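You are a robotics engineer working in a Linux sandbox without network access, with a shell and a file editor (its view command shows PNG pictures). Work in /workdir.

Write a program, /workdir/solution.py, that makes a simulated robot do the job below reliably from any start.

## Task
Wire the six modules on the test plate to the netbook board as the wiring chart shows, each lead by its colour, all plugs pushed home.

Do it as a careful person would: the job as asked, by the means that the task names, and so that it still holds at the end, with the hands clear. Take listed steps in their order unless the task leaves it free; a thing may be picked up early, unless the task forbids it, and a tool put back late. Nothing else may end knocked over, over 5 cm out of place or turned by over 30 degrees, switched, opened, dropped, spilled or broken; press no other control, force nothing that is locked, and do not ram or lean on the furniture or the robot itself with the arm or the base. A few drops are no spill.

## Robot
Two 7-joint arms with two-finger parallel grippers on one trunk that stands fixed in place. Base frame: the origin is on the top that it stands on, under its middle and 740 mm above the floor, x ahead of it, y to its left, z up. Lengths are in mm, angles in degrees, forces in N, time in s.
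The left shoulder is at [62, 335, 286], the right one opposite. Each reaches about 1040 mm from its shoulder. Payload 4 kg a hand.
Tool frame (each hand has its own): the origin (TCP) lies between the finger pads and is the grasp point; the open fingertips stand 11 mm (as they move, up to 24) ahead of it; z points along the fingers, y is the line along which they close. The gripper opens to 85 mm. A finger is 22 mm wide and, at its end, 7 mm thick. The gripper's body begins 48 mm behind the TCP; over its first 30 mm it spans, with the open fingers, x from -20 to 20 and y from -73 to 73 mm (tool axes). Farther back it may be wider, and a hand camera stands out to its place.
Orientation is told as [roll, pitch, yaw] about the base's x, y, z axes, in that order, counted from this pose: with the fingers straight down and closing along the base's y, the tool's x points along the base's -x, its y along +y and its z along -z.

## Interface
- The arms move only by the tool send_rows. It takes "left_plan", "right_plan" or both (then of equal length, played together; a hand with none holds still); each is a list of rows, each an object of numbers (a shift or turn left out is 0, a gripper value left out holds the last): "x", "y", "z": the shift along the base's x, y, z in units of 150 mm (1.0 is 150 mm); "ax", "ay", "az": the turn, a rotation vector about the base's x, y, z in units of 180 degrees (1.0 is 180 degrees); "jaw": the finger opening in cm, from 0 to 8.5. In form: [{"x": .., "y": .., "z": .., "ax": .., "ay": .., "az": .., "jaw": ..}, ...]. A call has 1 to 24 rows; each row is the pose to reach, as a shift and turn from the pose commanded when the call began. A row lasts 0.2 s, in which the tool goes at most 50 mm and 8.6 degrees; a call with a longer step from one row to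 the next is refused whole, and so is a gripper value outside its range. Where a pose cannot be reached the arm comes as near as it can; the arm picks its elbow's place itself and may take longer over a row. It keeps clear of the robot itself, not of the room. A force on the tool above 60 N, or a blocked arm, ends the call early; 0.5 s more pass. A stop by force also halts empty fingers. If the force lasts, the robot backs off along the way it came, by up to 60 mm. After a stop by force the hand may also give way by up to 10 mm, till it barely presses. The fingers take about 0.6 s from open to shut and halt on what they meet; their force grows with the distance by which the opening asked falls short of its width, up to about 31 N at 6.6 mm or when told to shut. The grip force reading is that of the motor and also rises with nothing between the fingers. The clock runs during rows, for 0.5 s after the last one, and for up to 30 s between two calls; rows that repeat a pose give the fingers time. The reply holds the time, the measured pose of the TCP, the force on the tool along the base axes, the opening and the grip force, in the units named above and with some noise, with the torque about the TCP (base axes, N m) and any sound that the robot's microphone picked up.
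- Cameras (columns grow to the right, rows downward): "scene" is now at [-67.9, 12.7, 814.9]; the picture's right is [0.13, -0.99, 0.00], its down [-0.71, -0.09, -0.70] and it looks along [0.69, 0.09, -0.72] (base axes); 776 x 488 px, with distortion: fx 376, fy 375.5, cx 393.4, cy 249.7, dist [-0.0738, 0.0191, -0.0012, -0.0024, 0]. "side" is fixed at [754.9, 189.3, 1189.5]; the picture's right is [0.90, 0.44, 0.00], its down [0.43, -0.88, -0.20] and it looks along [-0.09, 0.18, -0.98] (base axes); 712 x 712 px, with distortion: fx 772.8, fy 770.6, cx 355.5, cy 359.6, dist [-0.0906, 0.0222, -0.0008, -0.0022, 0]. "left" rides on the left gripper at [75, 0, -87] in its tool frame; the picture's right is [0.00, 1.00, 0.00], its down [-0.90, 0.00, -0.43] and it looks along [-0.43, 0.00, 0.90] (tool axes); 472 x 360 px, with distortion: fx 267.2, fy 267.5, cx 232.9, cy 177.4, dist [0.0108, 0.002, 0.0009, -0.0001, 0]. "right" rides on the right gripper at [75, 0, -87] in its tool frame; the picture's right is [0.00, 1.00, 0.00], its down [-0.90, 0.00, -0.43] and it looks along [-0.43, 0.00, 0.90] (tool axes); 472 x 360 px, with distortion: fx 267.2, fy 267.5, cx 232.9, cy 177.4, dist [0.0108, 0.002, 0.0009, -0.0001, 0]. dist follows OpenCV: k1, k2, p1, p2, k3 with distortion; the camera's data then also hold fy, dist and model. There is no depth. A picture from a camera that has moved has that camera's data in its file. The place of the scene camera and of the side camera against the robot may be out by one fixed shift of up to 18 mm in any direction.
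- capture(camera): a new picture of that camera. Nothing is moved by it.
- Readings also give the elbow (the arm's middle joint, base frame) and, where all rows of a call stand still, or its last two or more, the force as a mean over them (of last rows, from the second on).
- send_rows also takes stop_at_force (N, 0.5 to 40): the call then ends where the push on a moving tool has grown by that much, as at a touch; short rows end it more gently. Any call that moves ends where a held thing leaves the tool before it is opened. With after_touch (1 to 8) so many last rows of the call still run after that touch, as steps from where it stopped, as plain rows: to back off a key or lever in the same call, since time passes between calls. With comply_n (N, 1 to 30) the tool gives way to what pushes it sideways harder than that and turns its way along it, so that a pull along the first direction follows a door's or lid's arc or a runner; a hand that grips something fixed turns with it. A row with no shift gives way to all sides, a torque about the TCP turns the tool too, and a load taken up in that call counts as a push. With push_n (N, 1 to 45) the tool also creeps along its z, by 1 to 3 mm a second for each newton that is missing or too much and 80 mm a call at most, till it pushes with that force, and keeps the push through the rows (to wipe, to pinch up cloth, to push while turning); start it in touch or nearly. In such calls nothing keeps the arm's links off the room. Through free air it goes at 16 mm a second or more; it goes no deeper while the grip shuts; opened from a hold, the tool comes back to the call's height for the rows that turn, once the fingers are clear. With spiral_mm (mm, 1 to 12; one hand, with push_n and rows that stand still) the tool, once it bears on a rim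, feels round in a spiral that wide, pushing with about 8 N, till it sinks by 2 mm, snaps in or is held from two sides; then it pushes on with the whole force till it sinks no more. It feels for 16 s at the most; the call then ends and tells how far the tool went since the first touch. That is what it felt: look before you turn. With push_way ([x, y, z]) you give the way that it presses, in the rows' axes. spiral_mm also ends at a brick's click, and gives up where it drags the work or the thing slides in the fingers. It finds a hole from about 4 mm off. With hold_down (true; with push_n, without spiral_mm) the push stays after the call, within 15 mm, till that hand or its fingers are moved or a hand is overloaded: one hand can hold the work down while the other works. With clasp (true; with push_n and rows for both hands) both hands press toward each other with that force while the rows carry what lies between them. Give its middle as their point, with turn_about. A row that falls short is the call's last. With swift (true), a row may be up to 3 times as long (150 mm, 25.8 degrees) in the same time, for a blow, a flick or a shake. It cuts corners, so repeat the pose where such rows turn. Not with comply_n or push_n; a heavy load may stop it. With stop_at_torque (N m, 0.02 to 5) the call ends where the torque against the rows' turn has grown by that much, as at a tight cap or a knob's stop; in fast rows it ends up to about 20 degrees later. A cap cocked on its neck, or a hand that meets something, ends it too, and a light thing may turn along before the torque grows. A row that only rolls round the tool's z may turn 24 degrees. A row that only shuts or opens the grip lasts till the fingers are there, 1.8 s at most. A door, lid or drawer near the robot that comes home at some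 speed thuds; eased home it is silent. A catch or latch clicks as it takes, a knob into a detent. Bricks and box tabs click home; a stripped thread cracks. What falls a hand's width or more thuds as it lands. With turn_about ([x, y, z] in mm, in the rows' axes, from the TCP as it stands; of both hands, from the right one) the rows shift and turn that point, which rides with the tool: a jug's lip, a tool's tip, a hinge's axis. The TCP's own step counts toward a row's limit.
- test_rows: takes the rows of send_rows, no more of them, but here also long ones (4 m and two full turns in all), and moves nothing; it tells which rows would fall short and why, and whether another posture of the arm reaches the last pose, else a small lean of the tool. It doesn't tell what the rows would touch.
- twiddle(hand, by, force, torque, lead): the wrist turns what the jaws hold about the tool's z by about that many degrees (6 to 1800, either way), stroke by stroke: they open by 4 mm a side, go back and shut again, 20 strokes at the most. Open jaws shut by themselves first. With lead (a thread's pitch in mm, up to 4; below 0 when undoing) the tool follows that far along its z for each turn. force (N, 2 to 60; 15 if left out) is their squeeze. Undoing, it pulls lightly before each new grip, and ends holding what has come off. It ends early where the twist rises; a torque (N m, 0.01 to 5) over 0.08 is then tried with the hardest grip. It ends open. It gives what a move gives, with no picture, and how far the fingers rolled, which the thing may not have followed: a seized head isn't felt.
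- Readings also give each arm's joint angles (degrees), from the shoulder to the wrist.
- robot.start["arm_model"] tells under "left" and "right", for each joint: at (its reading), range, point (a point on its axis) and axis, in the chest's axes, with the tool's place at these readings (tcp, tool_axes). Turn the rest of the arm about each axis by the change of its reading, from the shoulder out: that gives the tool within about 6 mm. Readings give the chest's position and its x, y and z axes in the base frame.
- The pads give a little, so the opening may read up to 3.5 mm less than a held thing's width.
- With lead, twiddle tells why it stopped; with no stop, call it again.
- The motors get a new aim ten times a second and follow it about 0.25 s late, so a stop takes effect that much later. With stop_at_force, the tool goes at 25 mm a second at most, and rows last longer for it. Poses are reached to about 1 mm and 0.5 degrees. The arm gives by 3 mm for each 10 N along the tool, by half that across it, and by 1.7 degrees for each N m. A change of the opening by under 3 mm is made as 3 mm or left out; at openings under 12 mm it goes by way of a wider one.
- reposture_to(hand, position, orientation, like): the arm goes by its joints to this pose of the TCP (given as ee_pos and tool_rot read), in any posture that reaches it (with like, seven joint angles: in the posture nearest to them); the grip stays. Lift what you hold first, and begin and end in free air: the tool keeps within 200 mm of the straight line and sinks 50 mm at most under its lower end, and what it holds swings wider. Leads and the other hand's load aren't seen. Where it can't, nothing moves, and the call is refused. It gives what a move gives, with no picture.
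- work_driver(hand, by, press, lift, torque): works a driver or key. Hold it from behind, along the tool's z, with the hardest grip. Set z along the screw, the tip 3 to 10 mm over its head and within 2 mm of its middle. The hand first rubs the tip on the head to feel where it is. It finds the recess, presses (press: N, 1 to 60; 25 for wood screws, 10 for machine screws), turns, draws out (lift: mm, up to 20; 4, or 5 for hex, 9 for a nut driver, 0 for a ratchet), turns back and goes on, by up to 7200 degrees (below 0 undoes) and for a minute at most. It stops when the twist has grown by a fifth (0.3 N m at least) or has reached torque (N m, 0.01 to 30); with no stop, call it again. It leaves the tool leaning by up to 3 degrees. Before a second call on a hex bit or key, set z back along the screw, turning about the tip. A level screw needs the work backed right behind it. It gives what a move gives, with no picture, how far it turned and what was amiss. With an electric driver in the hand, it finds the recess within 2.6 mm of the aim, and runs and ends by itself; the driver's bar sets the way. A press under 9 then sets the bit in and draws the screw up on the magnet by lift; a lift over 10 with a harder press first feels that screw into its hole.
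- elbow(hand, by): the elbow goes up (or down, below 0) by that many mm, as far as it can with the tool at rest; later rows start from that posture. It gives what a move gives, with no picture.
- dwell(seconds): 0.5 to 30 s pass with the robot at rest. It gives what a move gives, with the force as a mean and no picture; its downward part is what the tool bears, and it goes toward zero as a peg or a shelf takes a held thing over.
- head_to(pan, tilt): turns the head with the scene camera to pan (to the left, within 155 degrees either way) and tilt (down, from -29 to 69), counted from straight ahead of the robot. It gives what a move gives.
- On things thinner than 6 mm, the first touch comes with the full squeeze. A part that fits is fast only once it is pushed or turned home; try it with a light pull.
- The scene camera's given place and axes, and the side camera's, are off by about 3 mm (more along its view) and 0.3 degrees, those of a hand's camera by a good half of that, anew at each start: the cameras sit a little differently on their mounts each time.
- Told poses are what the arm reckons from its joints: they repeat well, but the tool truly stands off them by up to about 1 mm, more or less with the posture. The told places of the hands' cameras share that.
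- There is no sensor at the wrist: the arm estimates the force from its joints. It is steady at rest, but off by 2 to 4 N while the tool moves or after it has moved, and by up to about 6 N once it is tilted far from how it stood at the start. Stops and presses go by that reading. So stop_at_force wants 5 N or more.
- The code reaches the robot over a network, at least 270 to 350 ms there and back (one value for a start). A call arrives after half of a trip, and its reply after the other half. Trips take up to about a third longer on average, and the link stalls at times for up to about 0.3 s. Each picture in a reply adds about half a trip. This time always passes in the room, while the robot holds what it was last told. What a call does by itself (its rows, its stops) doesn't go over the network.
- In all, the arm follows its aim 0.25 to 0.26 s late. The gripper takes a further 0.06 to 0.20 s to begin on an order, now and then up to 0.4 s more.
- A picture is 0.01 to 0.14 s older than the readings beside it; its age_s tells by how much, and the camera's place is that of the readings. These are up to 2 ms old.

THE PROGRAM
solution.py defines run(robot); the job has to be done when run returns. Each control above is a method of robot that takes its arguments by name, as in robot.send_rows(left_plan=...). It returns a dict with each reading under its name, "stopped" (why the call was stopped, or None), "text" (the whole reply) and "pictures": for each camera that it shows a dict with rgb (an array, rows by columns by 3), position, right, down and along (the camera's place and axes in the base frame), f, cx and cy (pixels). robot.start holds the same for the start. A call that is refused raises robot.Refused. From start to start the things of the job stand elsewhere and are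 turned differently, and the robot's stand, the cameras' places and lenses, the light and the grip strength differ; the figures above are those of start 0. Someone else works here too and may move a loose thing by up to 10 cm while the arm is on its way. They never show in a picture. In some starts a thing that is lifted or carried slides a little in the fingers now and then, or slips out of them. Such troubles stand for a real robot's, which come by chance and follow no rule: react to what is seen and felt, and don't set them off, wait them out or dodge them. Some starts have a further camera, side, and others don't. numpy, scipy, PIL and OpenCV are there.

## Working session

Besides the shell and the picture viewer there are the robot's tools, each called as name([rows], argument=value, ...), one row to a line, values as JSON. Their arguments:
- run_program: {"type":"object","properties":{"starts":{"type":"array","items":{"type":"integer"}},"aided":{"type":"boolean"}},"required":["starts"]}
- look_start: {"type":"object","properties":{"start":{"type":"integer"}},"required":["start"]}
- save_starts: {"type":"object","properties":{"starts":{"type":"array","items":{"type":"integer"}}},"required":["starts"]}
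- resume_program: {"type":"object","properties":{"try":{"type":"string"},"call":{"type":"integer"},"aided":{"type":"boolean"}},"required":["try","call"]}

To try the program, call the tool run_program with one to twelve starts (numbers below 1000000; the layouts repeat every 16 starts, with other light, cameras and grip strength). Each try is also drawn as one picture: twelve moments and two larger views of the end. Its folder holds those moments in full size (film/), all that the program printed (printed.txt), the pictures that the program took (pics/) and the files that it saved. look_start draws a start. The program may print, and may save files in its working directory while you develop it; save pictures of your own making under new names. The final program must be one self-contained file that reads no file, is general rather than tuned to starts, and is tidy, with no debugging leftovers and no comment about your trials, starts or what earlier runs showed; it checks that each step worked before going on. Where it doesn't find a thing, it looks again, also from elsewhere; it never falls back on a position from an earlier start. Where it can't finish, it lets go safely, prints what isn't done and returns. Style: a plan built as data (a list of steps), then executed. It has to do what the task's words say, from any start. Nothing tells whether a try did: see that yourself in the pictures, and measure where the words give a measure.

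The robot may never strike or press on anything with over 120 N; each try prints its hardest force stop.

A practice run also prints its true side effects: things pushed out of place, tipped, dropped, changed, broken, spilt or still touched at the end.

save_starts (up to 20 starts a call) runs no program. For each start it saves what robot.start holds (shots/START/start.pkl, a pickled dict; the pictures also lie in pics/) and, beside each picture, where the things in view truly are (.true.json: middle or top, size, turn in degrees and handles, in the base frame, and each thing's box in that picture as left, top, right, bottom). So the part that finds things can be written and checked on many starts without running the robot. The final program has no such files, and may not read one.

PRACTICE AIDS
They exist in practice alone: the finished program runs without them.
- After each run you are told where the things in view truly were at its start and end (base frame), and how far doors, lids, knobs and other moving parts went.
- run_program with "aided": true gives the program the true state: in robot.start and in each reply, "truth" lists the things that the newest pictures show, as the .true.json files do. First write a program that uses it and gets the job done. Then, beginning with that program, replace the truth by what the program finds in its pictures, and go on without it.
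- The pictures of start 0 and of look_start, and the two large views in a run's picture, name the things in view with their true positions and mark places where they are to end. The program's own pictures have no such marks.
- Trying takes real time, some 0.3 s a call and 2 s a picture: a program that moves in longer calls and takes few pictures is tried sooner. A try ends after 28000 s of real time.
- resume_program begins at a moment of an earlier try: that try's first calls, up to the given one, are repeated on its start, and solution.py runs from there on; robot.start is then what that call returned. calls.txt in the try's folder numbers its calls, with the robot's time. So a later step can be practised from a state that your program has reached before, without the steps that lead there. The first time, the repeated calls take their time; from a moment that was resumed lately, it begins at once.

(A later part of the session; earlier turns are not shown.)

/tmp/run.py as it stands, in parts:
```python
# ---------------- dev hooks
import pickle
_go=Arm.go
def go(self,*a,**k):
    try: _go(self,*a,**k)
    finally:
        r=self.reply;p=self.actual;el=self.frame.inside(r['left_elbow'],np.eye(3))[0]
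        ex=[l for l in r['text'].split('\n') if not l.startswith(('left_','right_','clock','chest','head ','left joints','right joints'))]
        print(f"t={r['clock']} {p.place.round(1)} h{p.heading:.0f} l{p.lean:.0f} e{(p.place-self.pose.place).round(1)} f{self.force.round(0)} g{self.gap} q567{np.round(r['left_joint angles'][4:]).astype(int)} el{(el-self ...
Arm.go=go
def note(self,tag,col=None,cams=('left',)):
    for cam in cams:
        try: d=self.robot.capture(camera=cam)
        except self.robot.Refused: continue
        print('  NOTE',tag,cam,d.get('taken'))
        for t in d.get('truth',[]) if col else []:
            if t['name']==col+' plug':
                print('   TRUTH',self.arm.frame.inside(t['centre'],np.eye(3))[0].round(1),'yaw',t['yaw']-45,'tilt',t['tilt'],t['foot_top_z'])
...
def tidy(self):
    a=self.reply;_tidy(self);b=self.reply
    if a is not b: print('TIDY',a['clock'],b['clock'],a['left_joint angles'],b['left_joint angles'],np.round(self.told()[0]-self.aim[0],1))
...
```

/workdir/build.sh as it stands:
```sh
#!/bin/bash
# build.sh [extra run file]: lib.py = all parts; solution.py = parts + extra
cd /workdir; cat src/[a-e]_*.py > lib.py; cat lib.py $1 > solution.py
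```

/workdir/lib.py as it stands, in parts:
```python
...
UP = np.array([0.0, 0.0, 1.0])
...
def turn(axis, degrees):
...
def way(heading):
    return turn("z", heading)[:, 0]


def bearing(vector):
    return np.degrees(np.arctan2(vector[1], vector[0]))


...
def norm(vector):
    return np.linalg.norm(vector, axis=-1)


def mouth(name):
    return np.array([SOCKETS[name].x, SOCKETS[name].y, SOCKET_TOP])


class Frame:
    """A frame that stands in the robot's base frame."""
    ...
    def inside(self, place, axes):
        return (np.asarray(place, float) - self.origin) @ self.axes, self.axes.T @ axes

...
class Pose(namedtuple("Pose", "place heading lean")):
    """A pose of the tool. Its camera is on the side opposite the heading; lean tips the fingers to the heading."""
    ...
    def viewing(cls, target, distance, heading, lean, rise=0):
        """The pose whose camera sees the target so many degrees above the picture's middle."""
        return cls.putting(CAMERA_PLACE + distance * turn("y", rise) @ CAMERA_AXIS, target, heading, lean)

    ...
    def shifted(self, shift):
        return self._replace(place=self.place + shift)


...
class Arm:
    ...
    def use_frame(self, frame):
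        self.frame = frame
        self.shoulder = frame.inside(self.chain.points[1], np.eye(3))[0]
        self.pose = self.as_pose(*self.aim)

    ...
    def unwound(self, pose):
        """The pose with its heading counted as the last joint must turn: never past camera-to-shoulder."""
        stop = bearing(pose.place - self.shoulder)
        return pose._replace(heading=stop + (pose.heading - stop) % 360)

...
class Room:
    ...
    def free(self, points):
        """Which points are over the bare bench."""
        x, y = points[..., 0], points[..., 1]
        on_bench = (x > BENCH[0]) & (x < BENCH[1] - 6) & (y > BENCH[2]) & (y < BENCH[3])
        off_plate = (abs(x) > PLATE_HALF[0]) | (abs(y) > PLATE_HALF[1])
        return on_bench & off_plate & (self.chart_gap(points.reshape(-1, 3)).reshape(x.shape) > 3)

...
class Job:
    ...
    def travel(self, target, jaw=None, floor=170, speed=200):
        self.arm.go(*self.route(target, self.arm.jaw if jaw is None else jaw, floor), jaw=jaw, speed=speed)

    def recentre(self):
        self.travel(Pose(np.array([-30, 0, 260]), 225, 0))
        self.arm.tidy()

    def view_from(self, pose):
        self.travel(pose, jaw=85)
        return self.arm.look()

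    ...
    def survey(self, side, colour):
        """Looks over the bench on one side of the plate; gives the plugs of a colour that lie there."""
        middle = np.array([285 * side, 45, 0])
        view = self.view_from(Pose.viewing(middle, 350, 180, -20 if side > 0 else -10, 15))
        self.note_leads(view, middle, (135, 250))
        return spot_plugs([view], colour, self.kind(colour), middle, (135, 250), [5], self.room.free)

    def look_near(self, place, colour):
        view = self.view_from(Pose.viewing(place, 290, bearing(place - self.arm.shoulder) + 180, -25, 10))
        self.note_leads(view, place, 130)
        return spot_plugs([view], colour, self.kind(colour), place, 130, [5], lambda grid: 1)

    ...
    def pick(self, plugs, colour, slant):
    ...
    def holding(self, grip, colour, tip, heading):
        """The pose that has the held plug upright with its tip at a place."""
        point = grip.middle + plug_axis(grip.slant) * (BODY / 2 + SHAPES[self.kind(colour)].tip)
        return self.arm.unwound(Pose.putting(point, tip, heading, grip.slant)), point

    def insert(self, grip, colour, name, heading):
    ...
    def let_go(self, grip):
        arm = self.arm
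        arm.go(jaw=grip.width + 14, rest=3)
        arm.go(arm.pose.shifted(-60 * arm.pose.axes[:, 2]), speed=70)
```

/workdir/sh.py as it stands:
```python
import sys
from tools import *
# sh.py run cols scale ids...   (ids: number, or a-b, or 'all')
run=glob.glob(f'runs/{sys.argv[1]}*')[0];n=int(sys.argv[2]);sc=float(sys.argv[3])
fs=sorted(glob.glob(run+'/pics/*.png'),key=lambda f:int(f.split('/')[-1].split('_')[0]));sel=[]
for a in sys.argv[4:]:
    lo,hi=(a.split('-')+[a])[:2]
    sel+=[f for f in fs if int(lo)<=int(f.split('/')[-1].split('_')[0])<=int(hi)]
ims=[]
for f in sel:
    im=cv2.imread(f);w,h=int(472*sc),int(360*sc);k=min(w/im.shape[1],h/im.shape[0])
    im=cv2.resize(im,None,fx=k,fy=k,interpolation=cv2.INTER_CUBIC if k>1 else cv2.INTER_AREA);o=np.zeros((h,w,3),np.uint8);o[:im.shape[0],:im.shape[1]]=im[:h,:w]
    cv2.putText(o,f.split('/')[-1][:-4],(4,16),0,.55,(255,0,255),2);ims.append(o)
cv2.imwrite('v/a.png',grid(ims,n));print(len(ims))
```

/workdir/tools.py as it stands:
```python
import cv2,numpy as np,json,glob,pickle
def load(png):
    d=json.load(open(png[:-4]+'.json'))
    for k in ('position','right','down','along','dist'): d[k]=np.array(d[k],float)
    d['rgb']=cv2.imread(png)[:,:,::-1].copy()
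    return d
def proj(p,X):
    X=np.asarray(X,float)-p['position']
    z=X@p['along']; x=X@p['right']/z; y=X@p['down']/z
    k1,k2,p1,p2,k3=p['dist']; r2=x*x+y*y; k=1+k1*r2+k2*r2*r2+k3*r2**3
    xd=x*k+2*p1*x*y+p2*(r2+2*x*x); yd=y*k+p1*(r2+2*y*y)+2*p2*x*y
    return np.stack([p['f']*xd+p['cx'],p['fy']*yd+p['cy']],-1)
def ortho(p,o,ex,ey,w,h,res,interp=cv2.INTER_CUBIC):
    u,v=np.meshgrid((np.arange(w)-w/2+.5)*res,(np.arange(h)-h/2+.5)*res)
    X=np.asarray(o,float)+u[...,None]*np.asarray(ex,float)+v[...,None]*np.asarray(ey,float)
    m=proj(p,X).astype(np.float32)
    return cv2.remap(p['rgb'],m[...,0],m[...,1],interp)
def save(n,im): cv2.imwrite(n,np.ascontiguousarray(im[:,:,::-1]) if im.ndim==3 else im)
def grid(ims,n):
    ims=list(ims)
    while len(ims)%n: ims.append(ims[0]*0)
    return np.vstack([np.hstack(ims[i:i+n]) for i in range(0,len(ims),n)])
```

```bash
cd /workdir && cut -c1-170 runs/013*/printed.txt | head -60; ls runs/013*/pics/*.png | xargs -n1 basename | tr '\n' ' '
```

```text
t=3.6 [ 11.2 306.2 320.1] h315 l0 e[-0.1  0.6  0.1] f[-0.  0. -2.] g85.2 q567[  -4   82 -138] el-19/326 
t=6.3 [-30.3  19.9 319.4] h270 l-10 e[-0.3 -0.1 -0.6] f[-0.  1.  0.] g85.2 q567[   7   99 -132] el2/184 
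t=9.9 [-60.2  85.1 274.7] h270 l-60 e[-0.2  0.1 -0.3] f[-3. -0.  1.] g85.2 q567[  21  118 -126] el-38/27 
t=19.0 [-29.5  -0.6 260.1] h225 l-0 e[ 0.5 -0.6  0.1] f[ 1.  0. -0.] g85.2 q567[ -4  78 -82] el-9/191 
TIDY 19.0 20.8 [-1.1, 34.1, 6.8, 67.8, -3.7, 78.3, -82.3] [8.1, 34.9, 24.3, 68.6, -13.7, 79.2, -75.2] [ 0.5 -0.2 -0.2]
[-13.   207.     1.25] {'red': ('CHARGER', 'B'), 'orange': ('DRIVE', 'F'), 'yellow': ('FAN', 'A'), 'green': ('SPEAKER', 'E'), 'blue': ('TOUCHPAD', 'C'), 'white': ('CAMERA
t=23.4 [-50.3 -55.6 161.3] h270 l-15 e[-0.3  0.3 -0.5] f[-1. -1.  0.] g85.2 q567[ -16   86 -127] el-56/44 
t=25.9 [ 50.6  -7.2 172.7] h270 l5 e[ 0.6  0.4 -0.3] f[ 1. -0. -2.] g85.2 q567[ -27   72 -108] el-61/127 
t=28.4 [ -0.3  53.8 163. ] h270 l30 e[-0.3  0.4  0.1] f[ 0.  0. -2.] g85.2 q567[-50  52 -72] el-37/247 
t=32.8 [-56.1  -0.  161.5] h180 l-15 e[-0.2 -0.  -0.3] f[1. 1. 0.] g85.2 q567[  4  43 -49] el-25/167 
t=37.0 [-29.7  19.8 171.8] h90 l0 e[ 0.3 -0.2  0. ] f[ 1. -1. -1.] g85.2 q567[10 64 44] el31/228 
t=41.1 [ 17.4   0.3 172.2] h180 l15 e[0.1 0.3 0. ] f[-0.  0. -1.] g85.2 q567[-11  91 -30] el-5/165 
FRAME [ 6.2449e+02  3.9413e+02 -2.0000e-01] [2.000e-02 0.000e+00 4.506e+01] [-0.63  0.21  0.72 -0.26  0.02 -0.  ]
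===== orange
t=46.1 [-2.980e+01  1.000e-01  2.597e+02] h225 l0 e[ 0.2  0.1 -0.3] f[ 1. -0. -1.] g85.2 q567[-10  78 -78] el-28/175 
t=49.0 [-340.5   45.4  251.4] h180 l-10 e[-0.1  0.4  0.2] f[1. 1. 0.] g85.2 q567[ 11  60 -86] el-0/319 
[(array([-244.,  -69.,    5.]), -86), (array([-261.,  184.,    5.]), 93)]
t=55.0 [-292.   114.8   66.8] h273 l-58 e[ 0.3 -0.  -0.8] f[-3. -0.  1.] g85.2 q567[   2   87 -158] el-25/-12 
t=57.2 [-221.5  119.    67.3] h273 l-58 e[ 0.9  0.3 -0.3] f[-3.  0.  2.] g85.2 q567[   6   88 -152] el-36/-11 
   fit orange [-261.3  183.8    5.1] [93.9  3.8 -1. ] 0.036
   grip 4.8 skew -30 jaw 37.0
t=61.4 [-268.5  168.9   53.4] h244 l-58 e[0.2 0.1 0.2] f[-1.  1.  1.] g36.9 q567[  18   64 -156] el-14/2 
t=62.8 [-268.1  168.9   26.6] h244 l-58 e[ 0.5 -0.  -0.6] f[-3.  2.  2.] g36.9 q567[  18   61 -157] el-14/-13 
t=64.2 [-268.2  168.8   23.5] h244 l-58 e[ 0.5 -0.1  0.3] f[-3.  1.  2.] g36.9 q567[  18   61 -157] el-14/-14 
t=65.6 [-269.2  169.1   22.4] h244 l-58 e[-0.3  0.2 -0.6] f[-3.  1.  2.] g36.9 q567[  18   61 -157] el-14/-15 
t=67.0 [-268.2  168.6   23.6] h244 l-58 e[ 0.  -0.  -0.3] f[-3.  1.  2.] g36.9 q567[  18   61 -157] el-14/-14 
t=68.4 [-268.2  168.6   23.6] h244 l-58 e[ 0.4 -0.3  0. ] f[-3.  1.  2.] g36.9 q567[  18   61 -157] el-14/-14 
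t=70.5 [-268.2  168.8   23.7] h244 l-58 e[ 0.4 -0.1  0.1] f[-2.  1.  2.] g17.1 q567[  18   61 -158] el-13/-15 
  NOTE picked left 
   TRUTH [-243.8  -58.9    5.2] yaw 19.0 tilt 90 [0.0, 9.0]
   TRUTH [-256.9  193.6    5.1] yaw -24.0 tilt 90 [0.0, 9.0]
  NOTE picked side 
   TRUTH [-243.8  -58.9    5.2] yaw 19.0 tilt 90 [0.0, 9.0]
   TRUTH [-256.9  193.6    5.1] yaw -24.0 tilt 90 [0.0, 9.0]
t=73.2 [-266.9  148.9   83.7] h244 l-58 e[ 0.3 -0.   0.1] f[-2.  1.  1.] g17.1 q567[  19   70 -155] el-13/15 
t=75.8 [-260.8   59.3  284.1] h244 l-58 e[0.3 0.1 0.5] f[-3.  1.  2.] g17.1 q567[  23  104 -140] el-11/81 
t=80.2 [ 76.8 -78.4 238.5] h262 l32 e[ 0.1 -0.3 -0.1] f[ 0. -0. -1.] g17.1 q567[-39  70 -95] el-14/209 
  NOTE hang left 
   TRUTH [  60.9 -134.8   43.3] yaw -16.0 tilt 2 [25.0, 60.0]
   TRUTH [ 73.7 -96.6 211.2] yaw -9.0 tilt 2 [193.0, 229.0]
  NOTE hang side 
   TRUTH [  63.  -135.6   42.3] yaw -16.0 tilt 1 [24.0, 60.0]
   TRUTH [ 73.7 -96.6 211.2] yaw -9.0 tilt 2 [193.0, 229.0]
t=83.6 [ 76.8 -78.3 153.6] h262 l32 e[ 0.  -0.3 -0. ] f[ 2. -1. -2.] g17.1 q567[-40  60 -88] el-8/205 
  NOTE low side 
   TRUTH [  63.  -149.7   12.3] yaw -15.0 tilt 51 [-3.0, 26.0]
   TRUTH [ 73.7 -96.6 126.2] yaw -9.0 tilt 2 [108.0, 144.0]
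t=86.1 [ 86.5 -39.7 123.3] h262 l32 e[-0.6 -0.3 -0.4] f[ 2. -1. -0.] g17.1 q567[-41  58 -82] el-6/223 
  NOTE lay side 
   TRUTH [  63.7 -149.    13.3] yaw -15.0 tilt 46 [-3.0, 28.0]
   TRUTH [ 83.6 -58.5  96.2] yaw -9.0 tilt 2 [78.0, 114.0]
t=88.7 [100.1  18.7  93.8] h270 l32 e[ 0.1 -0.   0.1] f[ 0. -0. -1.] g17.1 q567[-45  50 -78] el-6/253 
  NOTE over side 
   TRUTH [  65.9 -141.2   17.3] yaw -15.0 tilt 17 [-1.0, 35.0]
   TRUTH [99.3 -0.5 66.2] yaw -1.0 tilt 2 [48.0, 84.0]
t=90.8 [99.8 18.2 73.5] h270 l32 e[-0.2 -0.5  1.4] f[ 1. -0.  3.] g17.1 q567[-46  48 -76] el-4/252 
t=92.2 [100.2  18.2  72.2] h270 l32 e[-0.1 -1.2  1.6] f[ 1. -1.  4.] g17.1 q567[-46  48 -76] el-4/253 
t=93.6 [100.1  18.4  72.1] h270 l33 e[ 0.1 -1.8  1.7] f[ 2. -3.  3.] g17.1 q567[-46  48 -75] el-3/254 
t=95.0 [100.1  18.4  72.1] h270 l33 e[ 0.3 -2.4  1.9] f[ 2. -3.  3.] g17.1 q567[-46  48 -75] el-3/254 
  NOTE hover left 
000_left.png 000_right.png 000_scene.png 000_side.png 004_left.png 007_left.png 015_left.png 018_left.png 022_left.png 026_left.png 029_left.png 033_left.png 039_left.png 043_left.png 046_left.png 057_left.png 058_side.png 065_left.png 066_side.png 068_side.png 071_side.png 073_side.png 079_left.png 089_side.png 093_left.png 
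```

```bash
cd /workdir && cat > sd.py <<'EOF'
# sd.py RUN cols ids : side pictures cropped on the plate
import sys
from tools import *
run=glob.glob(f'runs/{sys.argv[1]}*')[0];n=int(sys.argv[2]);ims=[]
fs=sorted(glob.glob(run+'/pics/*.png'),key=lambda f:int(f.split('/')[-1].split('_')[0]))
for a in sys.argv[3:]:
    lo,hi=(a.split('-')+[a])[:2]
    for f in fs:
        if int(lo)<=int(f.split('/')[-1].split('_')[0])<=int(hi) and 'side' in f:
            s=2**-.5;im=ortho(load(f),(624.5,394.1,20),(s,s,0),(s,-s,0),600,440,1.1)
            cv2.putText(im,f.split('/')[-1][:-4],(4,16),0,.55,(255,0,255),2);ims.append(im)
save('v/b.png',grid(ims,n))
EOF
python3 sh.py 013 3 1.2 43 46 57 65 79 93; python3 sd.py 013 3 58-89
```

```text
6
```

View /workdir/v/a.png

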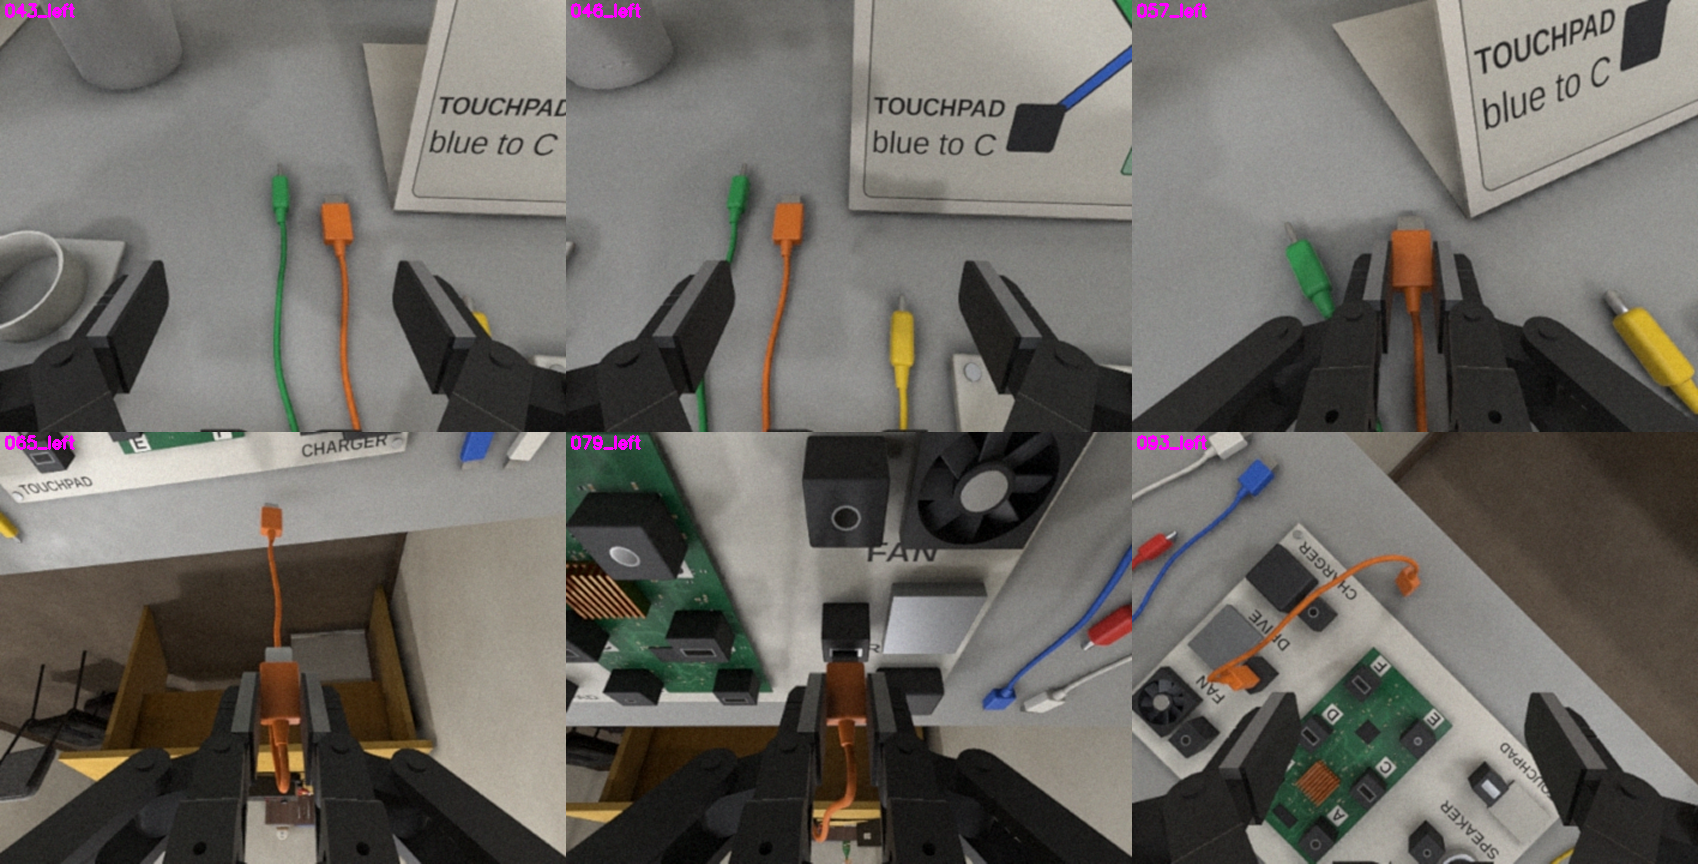

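View /workdir/v/b.png

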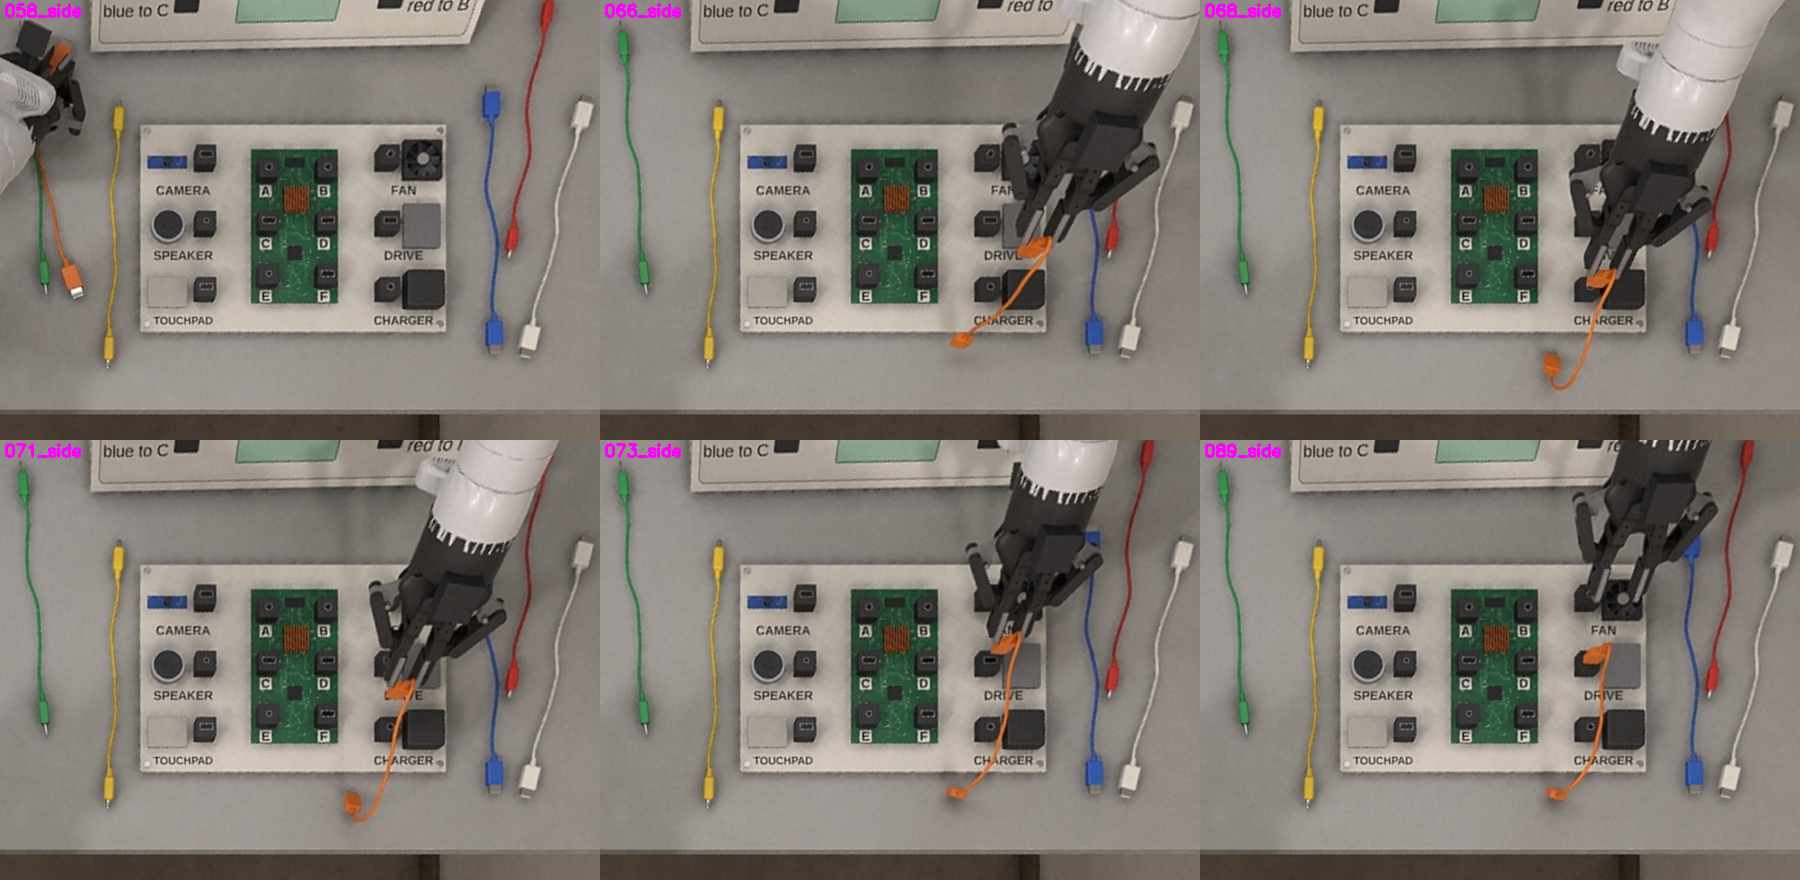

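```bash
cd /workdir && python3 - <<'EOF'
s=open('dev.py').read()
s=s.replace("print(f\"t=","VERB[0] and print(f\"t=").replace("import pickle\n","import pickle\nVERB=[1];np.set_printoptions(suppress=True)\n")
s+='''def quick(robot):
    J=Job(robot);arm=J.arm;arm.use_frame(Frame((624.49,394.13,-.2),turn('z',45.06)));arm.mount=np.array([-0.63,0.21,0.72,-0.26,0.02,0])
    J.room.chart=np.array([-13,207,1.25]);J.room.wiring={'red': ('CHARGER', 'B'), 'orange': ('DRIVE', 'F'), 'yellow': ('FAN', 'A'), 'green': ('SPEAKER', 'E'), 'blue': ('TOUCHPAD', 'C'), 'white': ('CAMERA','D')}
    arm.go(arm.pose.shifted(UP * max(320 - arm.pose.place[2], 0)));arm.go(arm.unwound(Pose(np.array([-30, 20, 320]), 270, -10)));J.recentre()
    return J
def truth(J,col,S,tag,cam='side'):
    d=J.robot.capture(camera=cam);o=[]
    for t in d.get('truth',[]):
        if t['name']==col+' plug':
            c=J.arm.frame.inside(t['centre'],np.eye(3))[0]
            o.append((c[2],f"{c.round()} r{norm((c-S)[:2]):.0f} b{bearing(c-S)%360:.0f} yaw{t['yaw']-45:.0f} tilt{t['tilt']}"))
    print(tag,d.get('taken'),min(o)[1] if o else None)
'''
open('dev.py','w').write(s)
EOF
cat > e3.py <<'EOF'
def run(robot):
    J=quick(robot);arm=J.arm;col='orange';VERB[0]=0
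    plugs=J.survey(-1,col)
    g,p=J.pick(plugs,col,32)
    arm.go(arm.pose.shifted(UP*60-way(p.heading)*20),speed=100)
    arm.go(arm.pose.shifted(UP*200-way(p.heading)*90),speed=150)
    A=[(155,176),(140,164),(95,140),(45,105),(0,60)]
    B=[(155,176),(130,160),(60,120),(0,75),(0,55)]
    C=[(150,176),(145,160),(120,120),(90,70),(0,55)]
    for s1,trail,layaz,prof in (('DRIVE',262,262,A),('DRIVE',262,262,B),('DRIVE',262,262,C),('F',225,225,A),('F',225,270,A),('F',305,290,A),('C',270,270,A)):
        S=mouth(s1);d=way(trail)
        pose=lambda r,z,az:J.holding(g,col,S*[1,1,0]+d*r+UP*z,az)[0]
        J.travel(pose(prof[0][0],200,layaz),floor=270);arm.go(pose(*prof[0],layaz),rest=5);truth(J,col,S,f'== {s1} {trail} {layaz} hang')
        arm.go(*[pose(r,z,layaz) for r,z in prof[1:]],speed=80);truth(J,col,S,'laid')
        arm.go(pose(0,45,270),speed=80);truth(J,col,S,'over')
        arm.go(pose(-25,50,270),pose(0,45,270),speed=80);truth(J,col,S,'back')
        arm.go(pose(60,140,layaz),pose(100,200,layaz),speed=120)
EOF
cat dev.py e3.py > /tmp/run.py; ./build.sh /tmp/run.py
```

```text
(no output)
```

run_program(starts=[1], aided=true)

```text
start 1: the program ran to its end; ended at 156 s after 101 calls; force stops 0; side effects: orange test lead b is still touched; picture: runs/014_start1/film.png
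truly, at the start (base frame, mm): white lead middle [830.0, 602.0, 2.0]; white plug middle [899.0, 490.0, 5.0], turned 32.0 degrees; white plug middle [760.0, 714.0, 5.0], turned 32.0 degrees; green lead middle [368.0, 246.0, 2.0]; green plug middle [470.0, 159.0, 6.0], turned 50.0 degrees; green plug middle [265.0, 332.0, 6.0], turned 50.0 degrees; blue lead middle [774.0, 559.0, 2.0]; blue plug middle [868.0, 467.0, 5.0], turned 46.0 degrees; blue plug middle [680.0, 650.0, 5.0], turned 46.0 degrees; yellow lead middle [489.0, 249.0, 2.0]; yellow plug middle [578.0, 152.0, 6.0], turned 43.0 degrees; yellow plug middle [399.0, 346.0, 6.0], turned 43.0 degrees; orange lead middle [406.0, 256.0, 2.0]; orange plug middle [505.0, 169.0, 5.0], turned 49.0 degrees; orange plug middle [306.0, 342.0, 5.0], turned 49.0 degrees; red lead middle [730.0, 660.0, 2.0]
truly, at the end (base frame, mm): white lead middle [830.0, 602.0, 2.0]; white plug middle [899.0, 490.0, 5.0], turned 32.0 degrees; white plug middle [760.0, 714.0, 5.0], turned 32.0 degrees; green lead middle [368.0, 246.0, 2.0]; green plug middle [470.0, 159.0, 6.0], turned 51.0 degrees; green plug middle [265.0, 332.0, 6.0], turned 50.0 degrees; blue lead middle [774.0, 559.0, 2.0]; blue plug middle [868.0, 467.0, 5.0], turned 46.0 degrees; blue plug middle [680.0, 650.0, 5.0], turned 46.0 degrees; yellow lead middle [489.0, 249.0, 2.0]; yellow plug middle [578.0, 152.0, 6.0], turned 43.0 degrees; yellow plug middle [399.0, 346.0, 6.0], turned 43.0 degrees; orange lead middle [699.0, 277.0, 166.0]; orange plug middle [711.0, 272.0, 37.0], turned 36.0 degrees; orange plug middle [673.0, 301.0, 212.0], turned 45.0 degrees; red lead middle [730.0, 660.0, 2.0]
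t=1.9 [ 19.6 300.5 320.1] h315 l0 e[0.  0.4 0.1] f[-1.  0. -1.] g85.2 q567[  -4   82 -138] el-19/321 
t=4.4 [-30.2  19.4 319.8] h270 l-10 e[-0.2 -0.6 -0.2] f[ 0. -0.  1.] g85.2 q567[   8   97 -133] el3/186 
t=6.9 [-29.5   0.5 259.7] h225 l0 e[ 0.5  0.5 -0.3] f[0. 0. 0.] g85.2 q567[  7  78 -90] el22/225 
TIDY 6.9 9.6 [-11.1, 35.0, -11.9, 67.3, 6.9, 78.3, -89.9] [8.3, 35.2, 24.4, 68.1, -13.9, 79.5, -75.4] [ 0.   0.2 -0.2]
   fit orange [-261.5  183.4    5.8] [93.8  3.6 -1. ] 0.038
   grip 2.8 skew -22 jaw 39.8
== DRIVE 262 262 hang  [  64. -199.   18.] r202 b260 yaw-20 tilt1
laid  [  72. -200.    5.] r202 b262 yaw-5 tilt65
over  [  74. -207.    2.] r209 b263 yaw-7 tilt62
back  [  75. -196.    5.] r197 b263 yaw-17 tilt90
== DRIVE 262 262 hang  [  71. -192.   18.] r194 b262 yaw-19 tilt6
laid  [  70. -188.    5.] r190 b261 yaw-7 tilt90
over  [  69. -195.    5.] r197 b261 yaw-12 tilt90
back  [  69. -192.    5.] r195 b261 yaw-22 tilt90
== DRIVE 262 262 hang  [  73. -182.   17.] r184 b262 yaw-20 tilt9
laid  [  74. -178.   18.] r180 b262 yaw-20 tilt7
over  [  74. -179.   18.] r181 b262 yaw-20 tilt6
back  [  71. -194.    5.] r196 b262 yaw-2 tilt90
== F 225 225 hang  [-100. -194.   17.] r190 b226 yaw-55 tilt14
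laid  [ -94. -189.   17.] r182 b226 yaw-55 tilt10
over  [ -16. -218.  -47.] r167 b253 yaw-15 tilt14
back  [   4. -218.  -50.] r162 b260 yaw-13 tilt12
== F 225 270 hang  [ -78. -205.   17.] r184 b233 yaw-11 tilt14
laid  [ -37. -215.  -32.] r172 b246 yaw-18 tilt22
over  [ -28. -218.  -44.] r170 b250 yaw-17 tilt16
back  [  -3. -219.  -50.] r165 b258 yaw-13 tilt13
== F 305 290 hang  [ 131. -218.   12.] r188 b302 yaw9 tilt7
laid  [ 102. -216.  -34.] r172 b294 yaw25 tilt21
over  [  92. -217.  -45.] r170 b291 yaw15 tilt16
back  [  70. -218.  -50.] r164 b283 yaw7 tilt13
== C 270 270 hang  [ -25. -204.   13.] r204 b272 yaw-7 tilt4
laid  [ -25. -203.    3.] r203 b272 yaw5 tilt61
over  [ -25. -208.    0.] r208 b272 yaw3 tilt57
back  [ -27. -197.    5.] r197 b272 yaw2 tilt90
```

```bash
cd /workdir && ls runs/014*/pics/*side.png | xargs -n1 basename | tr '\n' ' '; python3 sd.py 014 4 20-85
```

```text
000_side.png 035_side.png 038_side.png 040_side.png 042_side.png 049_side.png 051_side.png 054_side.png 056_side.png 062_side.png 065_side.png 067_side.png 069_side.png 075_side.png 078_side.png 080_side.png 083_side.png 089_side.png 092_side.png 094_side.png 096_side.png 102_side.png 105_side.png 107_side.png 109_side.png 115_side.png 118_side.png 120_side.png 122_side.png 
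```

View /workdir/v/b.png

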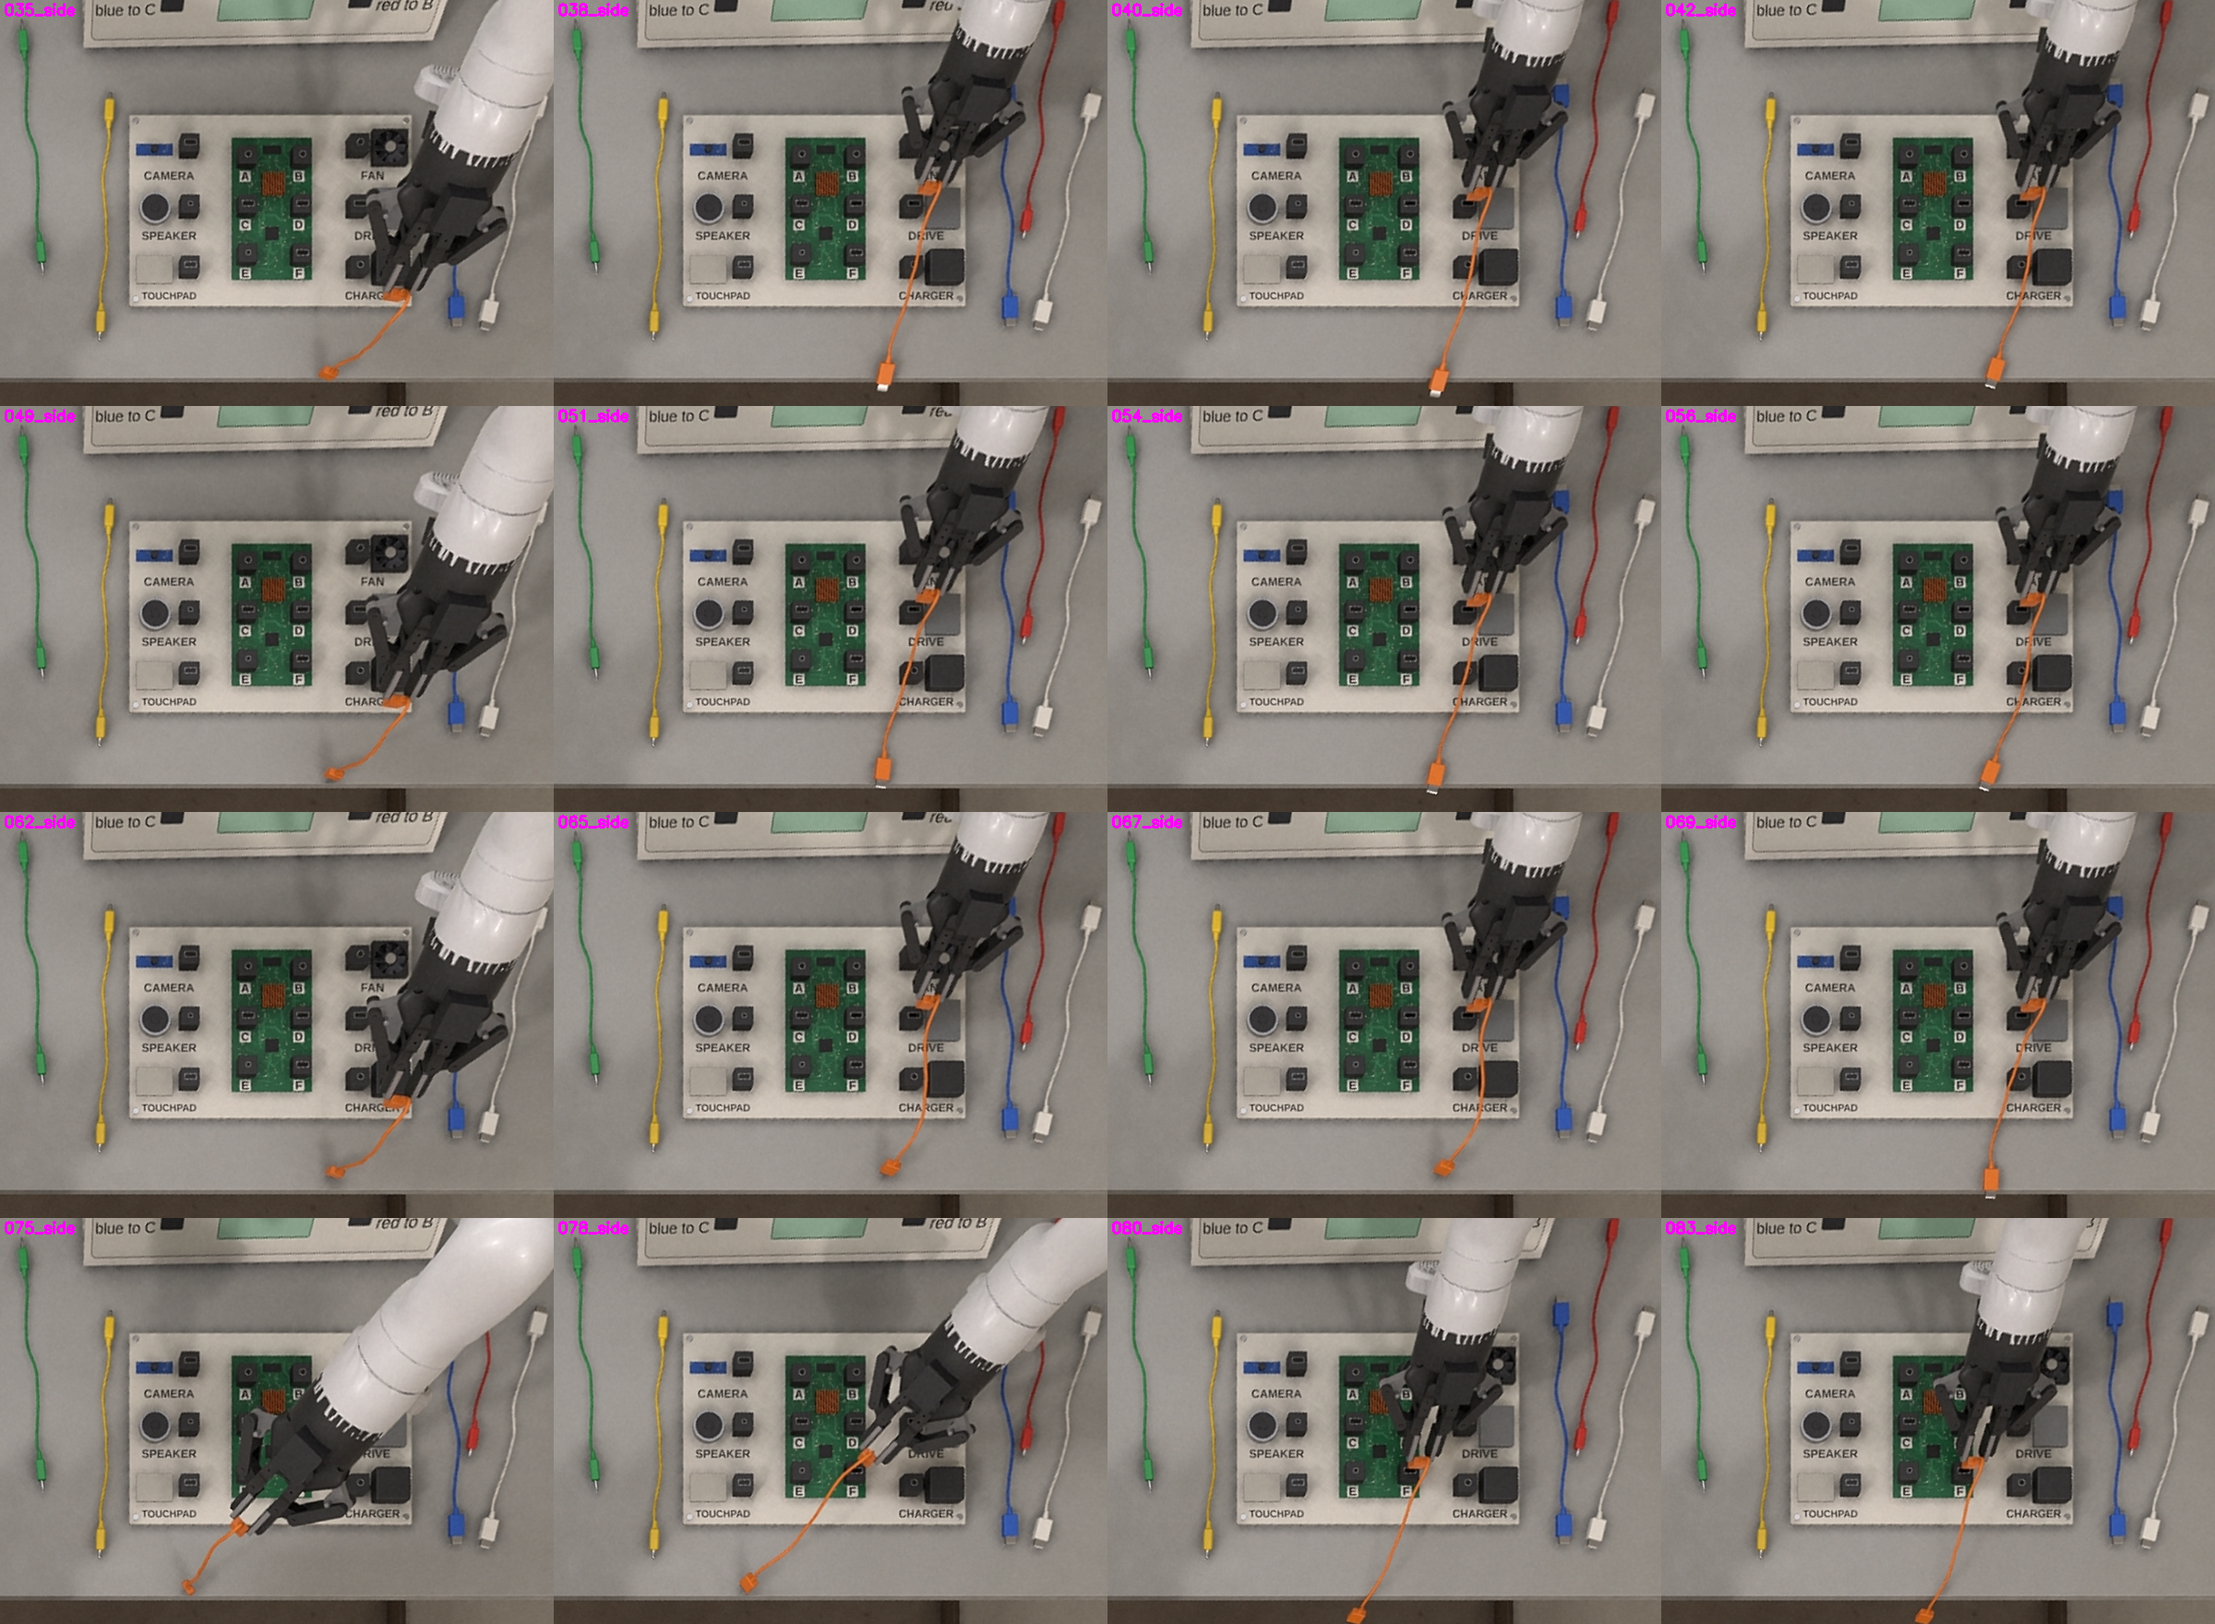

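```bash
cd /workdir
cat > e3.py <<'EOF'
def run(robot):
    J=quick(robot);arm=J.arm;col='orange';VERB[0]=0
    plugs=J.survey(-1,col)
    g,p=J.pick(plugs,col,32)
    arm.go(arm.pose.shifted(UP*60-way(p.heading)*20),speed=100)
    arm.go(arm.pose.shifted(UP*200-way(p.heading)*90),speed=150)
    B=[(180,182),(155,160),(70,110),(0,60)]
    D=[(180,182),(172,155),(145,110),(100,75),(0,50)]
    E=[(150,182),(142,155),(115,110),(70,75),(-35,50)]
    for s1,trail,layaz,prof in (('C',305,290,D),('C',305,270,D),('C',240,240,E),('C',240,270,E),('DRIVE',232,232,D),('DRIVE',232,232,B),('DRIVE',232,270,D),('DRIVE',240,250,E)):
        S=mouth(s1);d=way(trail)
        pose=lambda r,z,az:J.holding(g,col,S*[1,1,0]+d*r+UP*z,az)[0]
        J.travel(pose(prof[0][0],210,layaz),floor=280);arm.go(pose(*prof[0],layaz),rest=5);truth(J,col,S,f'== {s1} {trail} {layaz} hang')
        arm.go(*[pose(r,z,layaz) for r,z in prof[1:]],speed=80);truth(J,col,S,'laid')
        arm.go(pose(0,40,270),speed=80);truth(J,col,S,'over')
        if prof is E and s1=='DRIVE': break
        arm.go(pose(60,140,layaz),pose(100,210,layaz),speed=120)
    VERB[0]=1
    ok=J.insert(g,col,s1,270)
    J.let_go(g);J.room.seated.add(s1);truth(J,col,S,'in')
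    plugs=J.look_near(S*[1,1,0]+d*195,col);print([(p.middle.round(),round(p.heading),p.roll) for p in plugs])
    plugs=[p for p in plugs if J.room.free(p.middle[None])[0]]
    g,p=J.pick(plugs,col,40);J.note('picked',col,('left','side'));s2='F';az2=270
    arm.go(arm.pose.shifted(UP*50-way(p.heading)*25),speed=80)
    end=J.holding(g,col,mouth(s2)+UP*60,az2)[0]
    mid=Pose((arm.pose.place+3*end.place)/4*[1,1,0]+UP*160,arm.pose.heading,-10)
    arm.go(mid,speed=120);J.note('mid',col,('side',))
    arm.go(mid._replace(heading=end.heading),speed=150);J.note('turned',col,('side',))
    arm.go(end,speed=100);J.note('end',col,('side',))
    ok=J.insert(g,col,s2,az2)
    J.let_go(g);J.room.seated.add(s2)
    J.view_from(Pose.viewing(np.array([60,-30,70]),300,130,10,10));J.note('done',col,('side',))
EOF
cat dev.py e3.py > /tmp/run.py; ./build.sh /tmp/run.py
```

```text
(no output)
```

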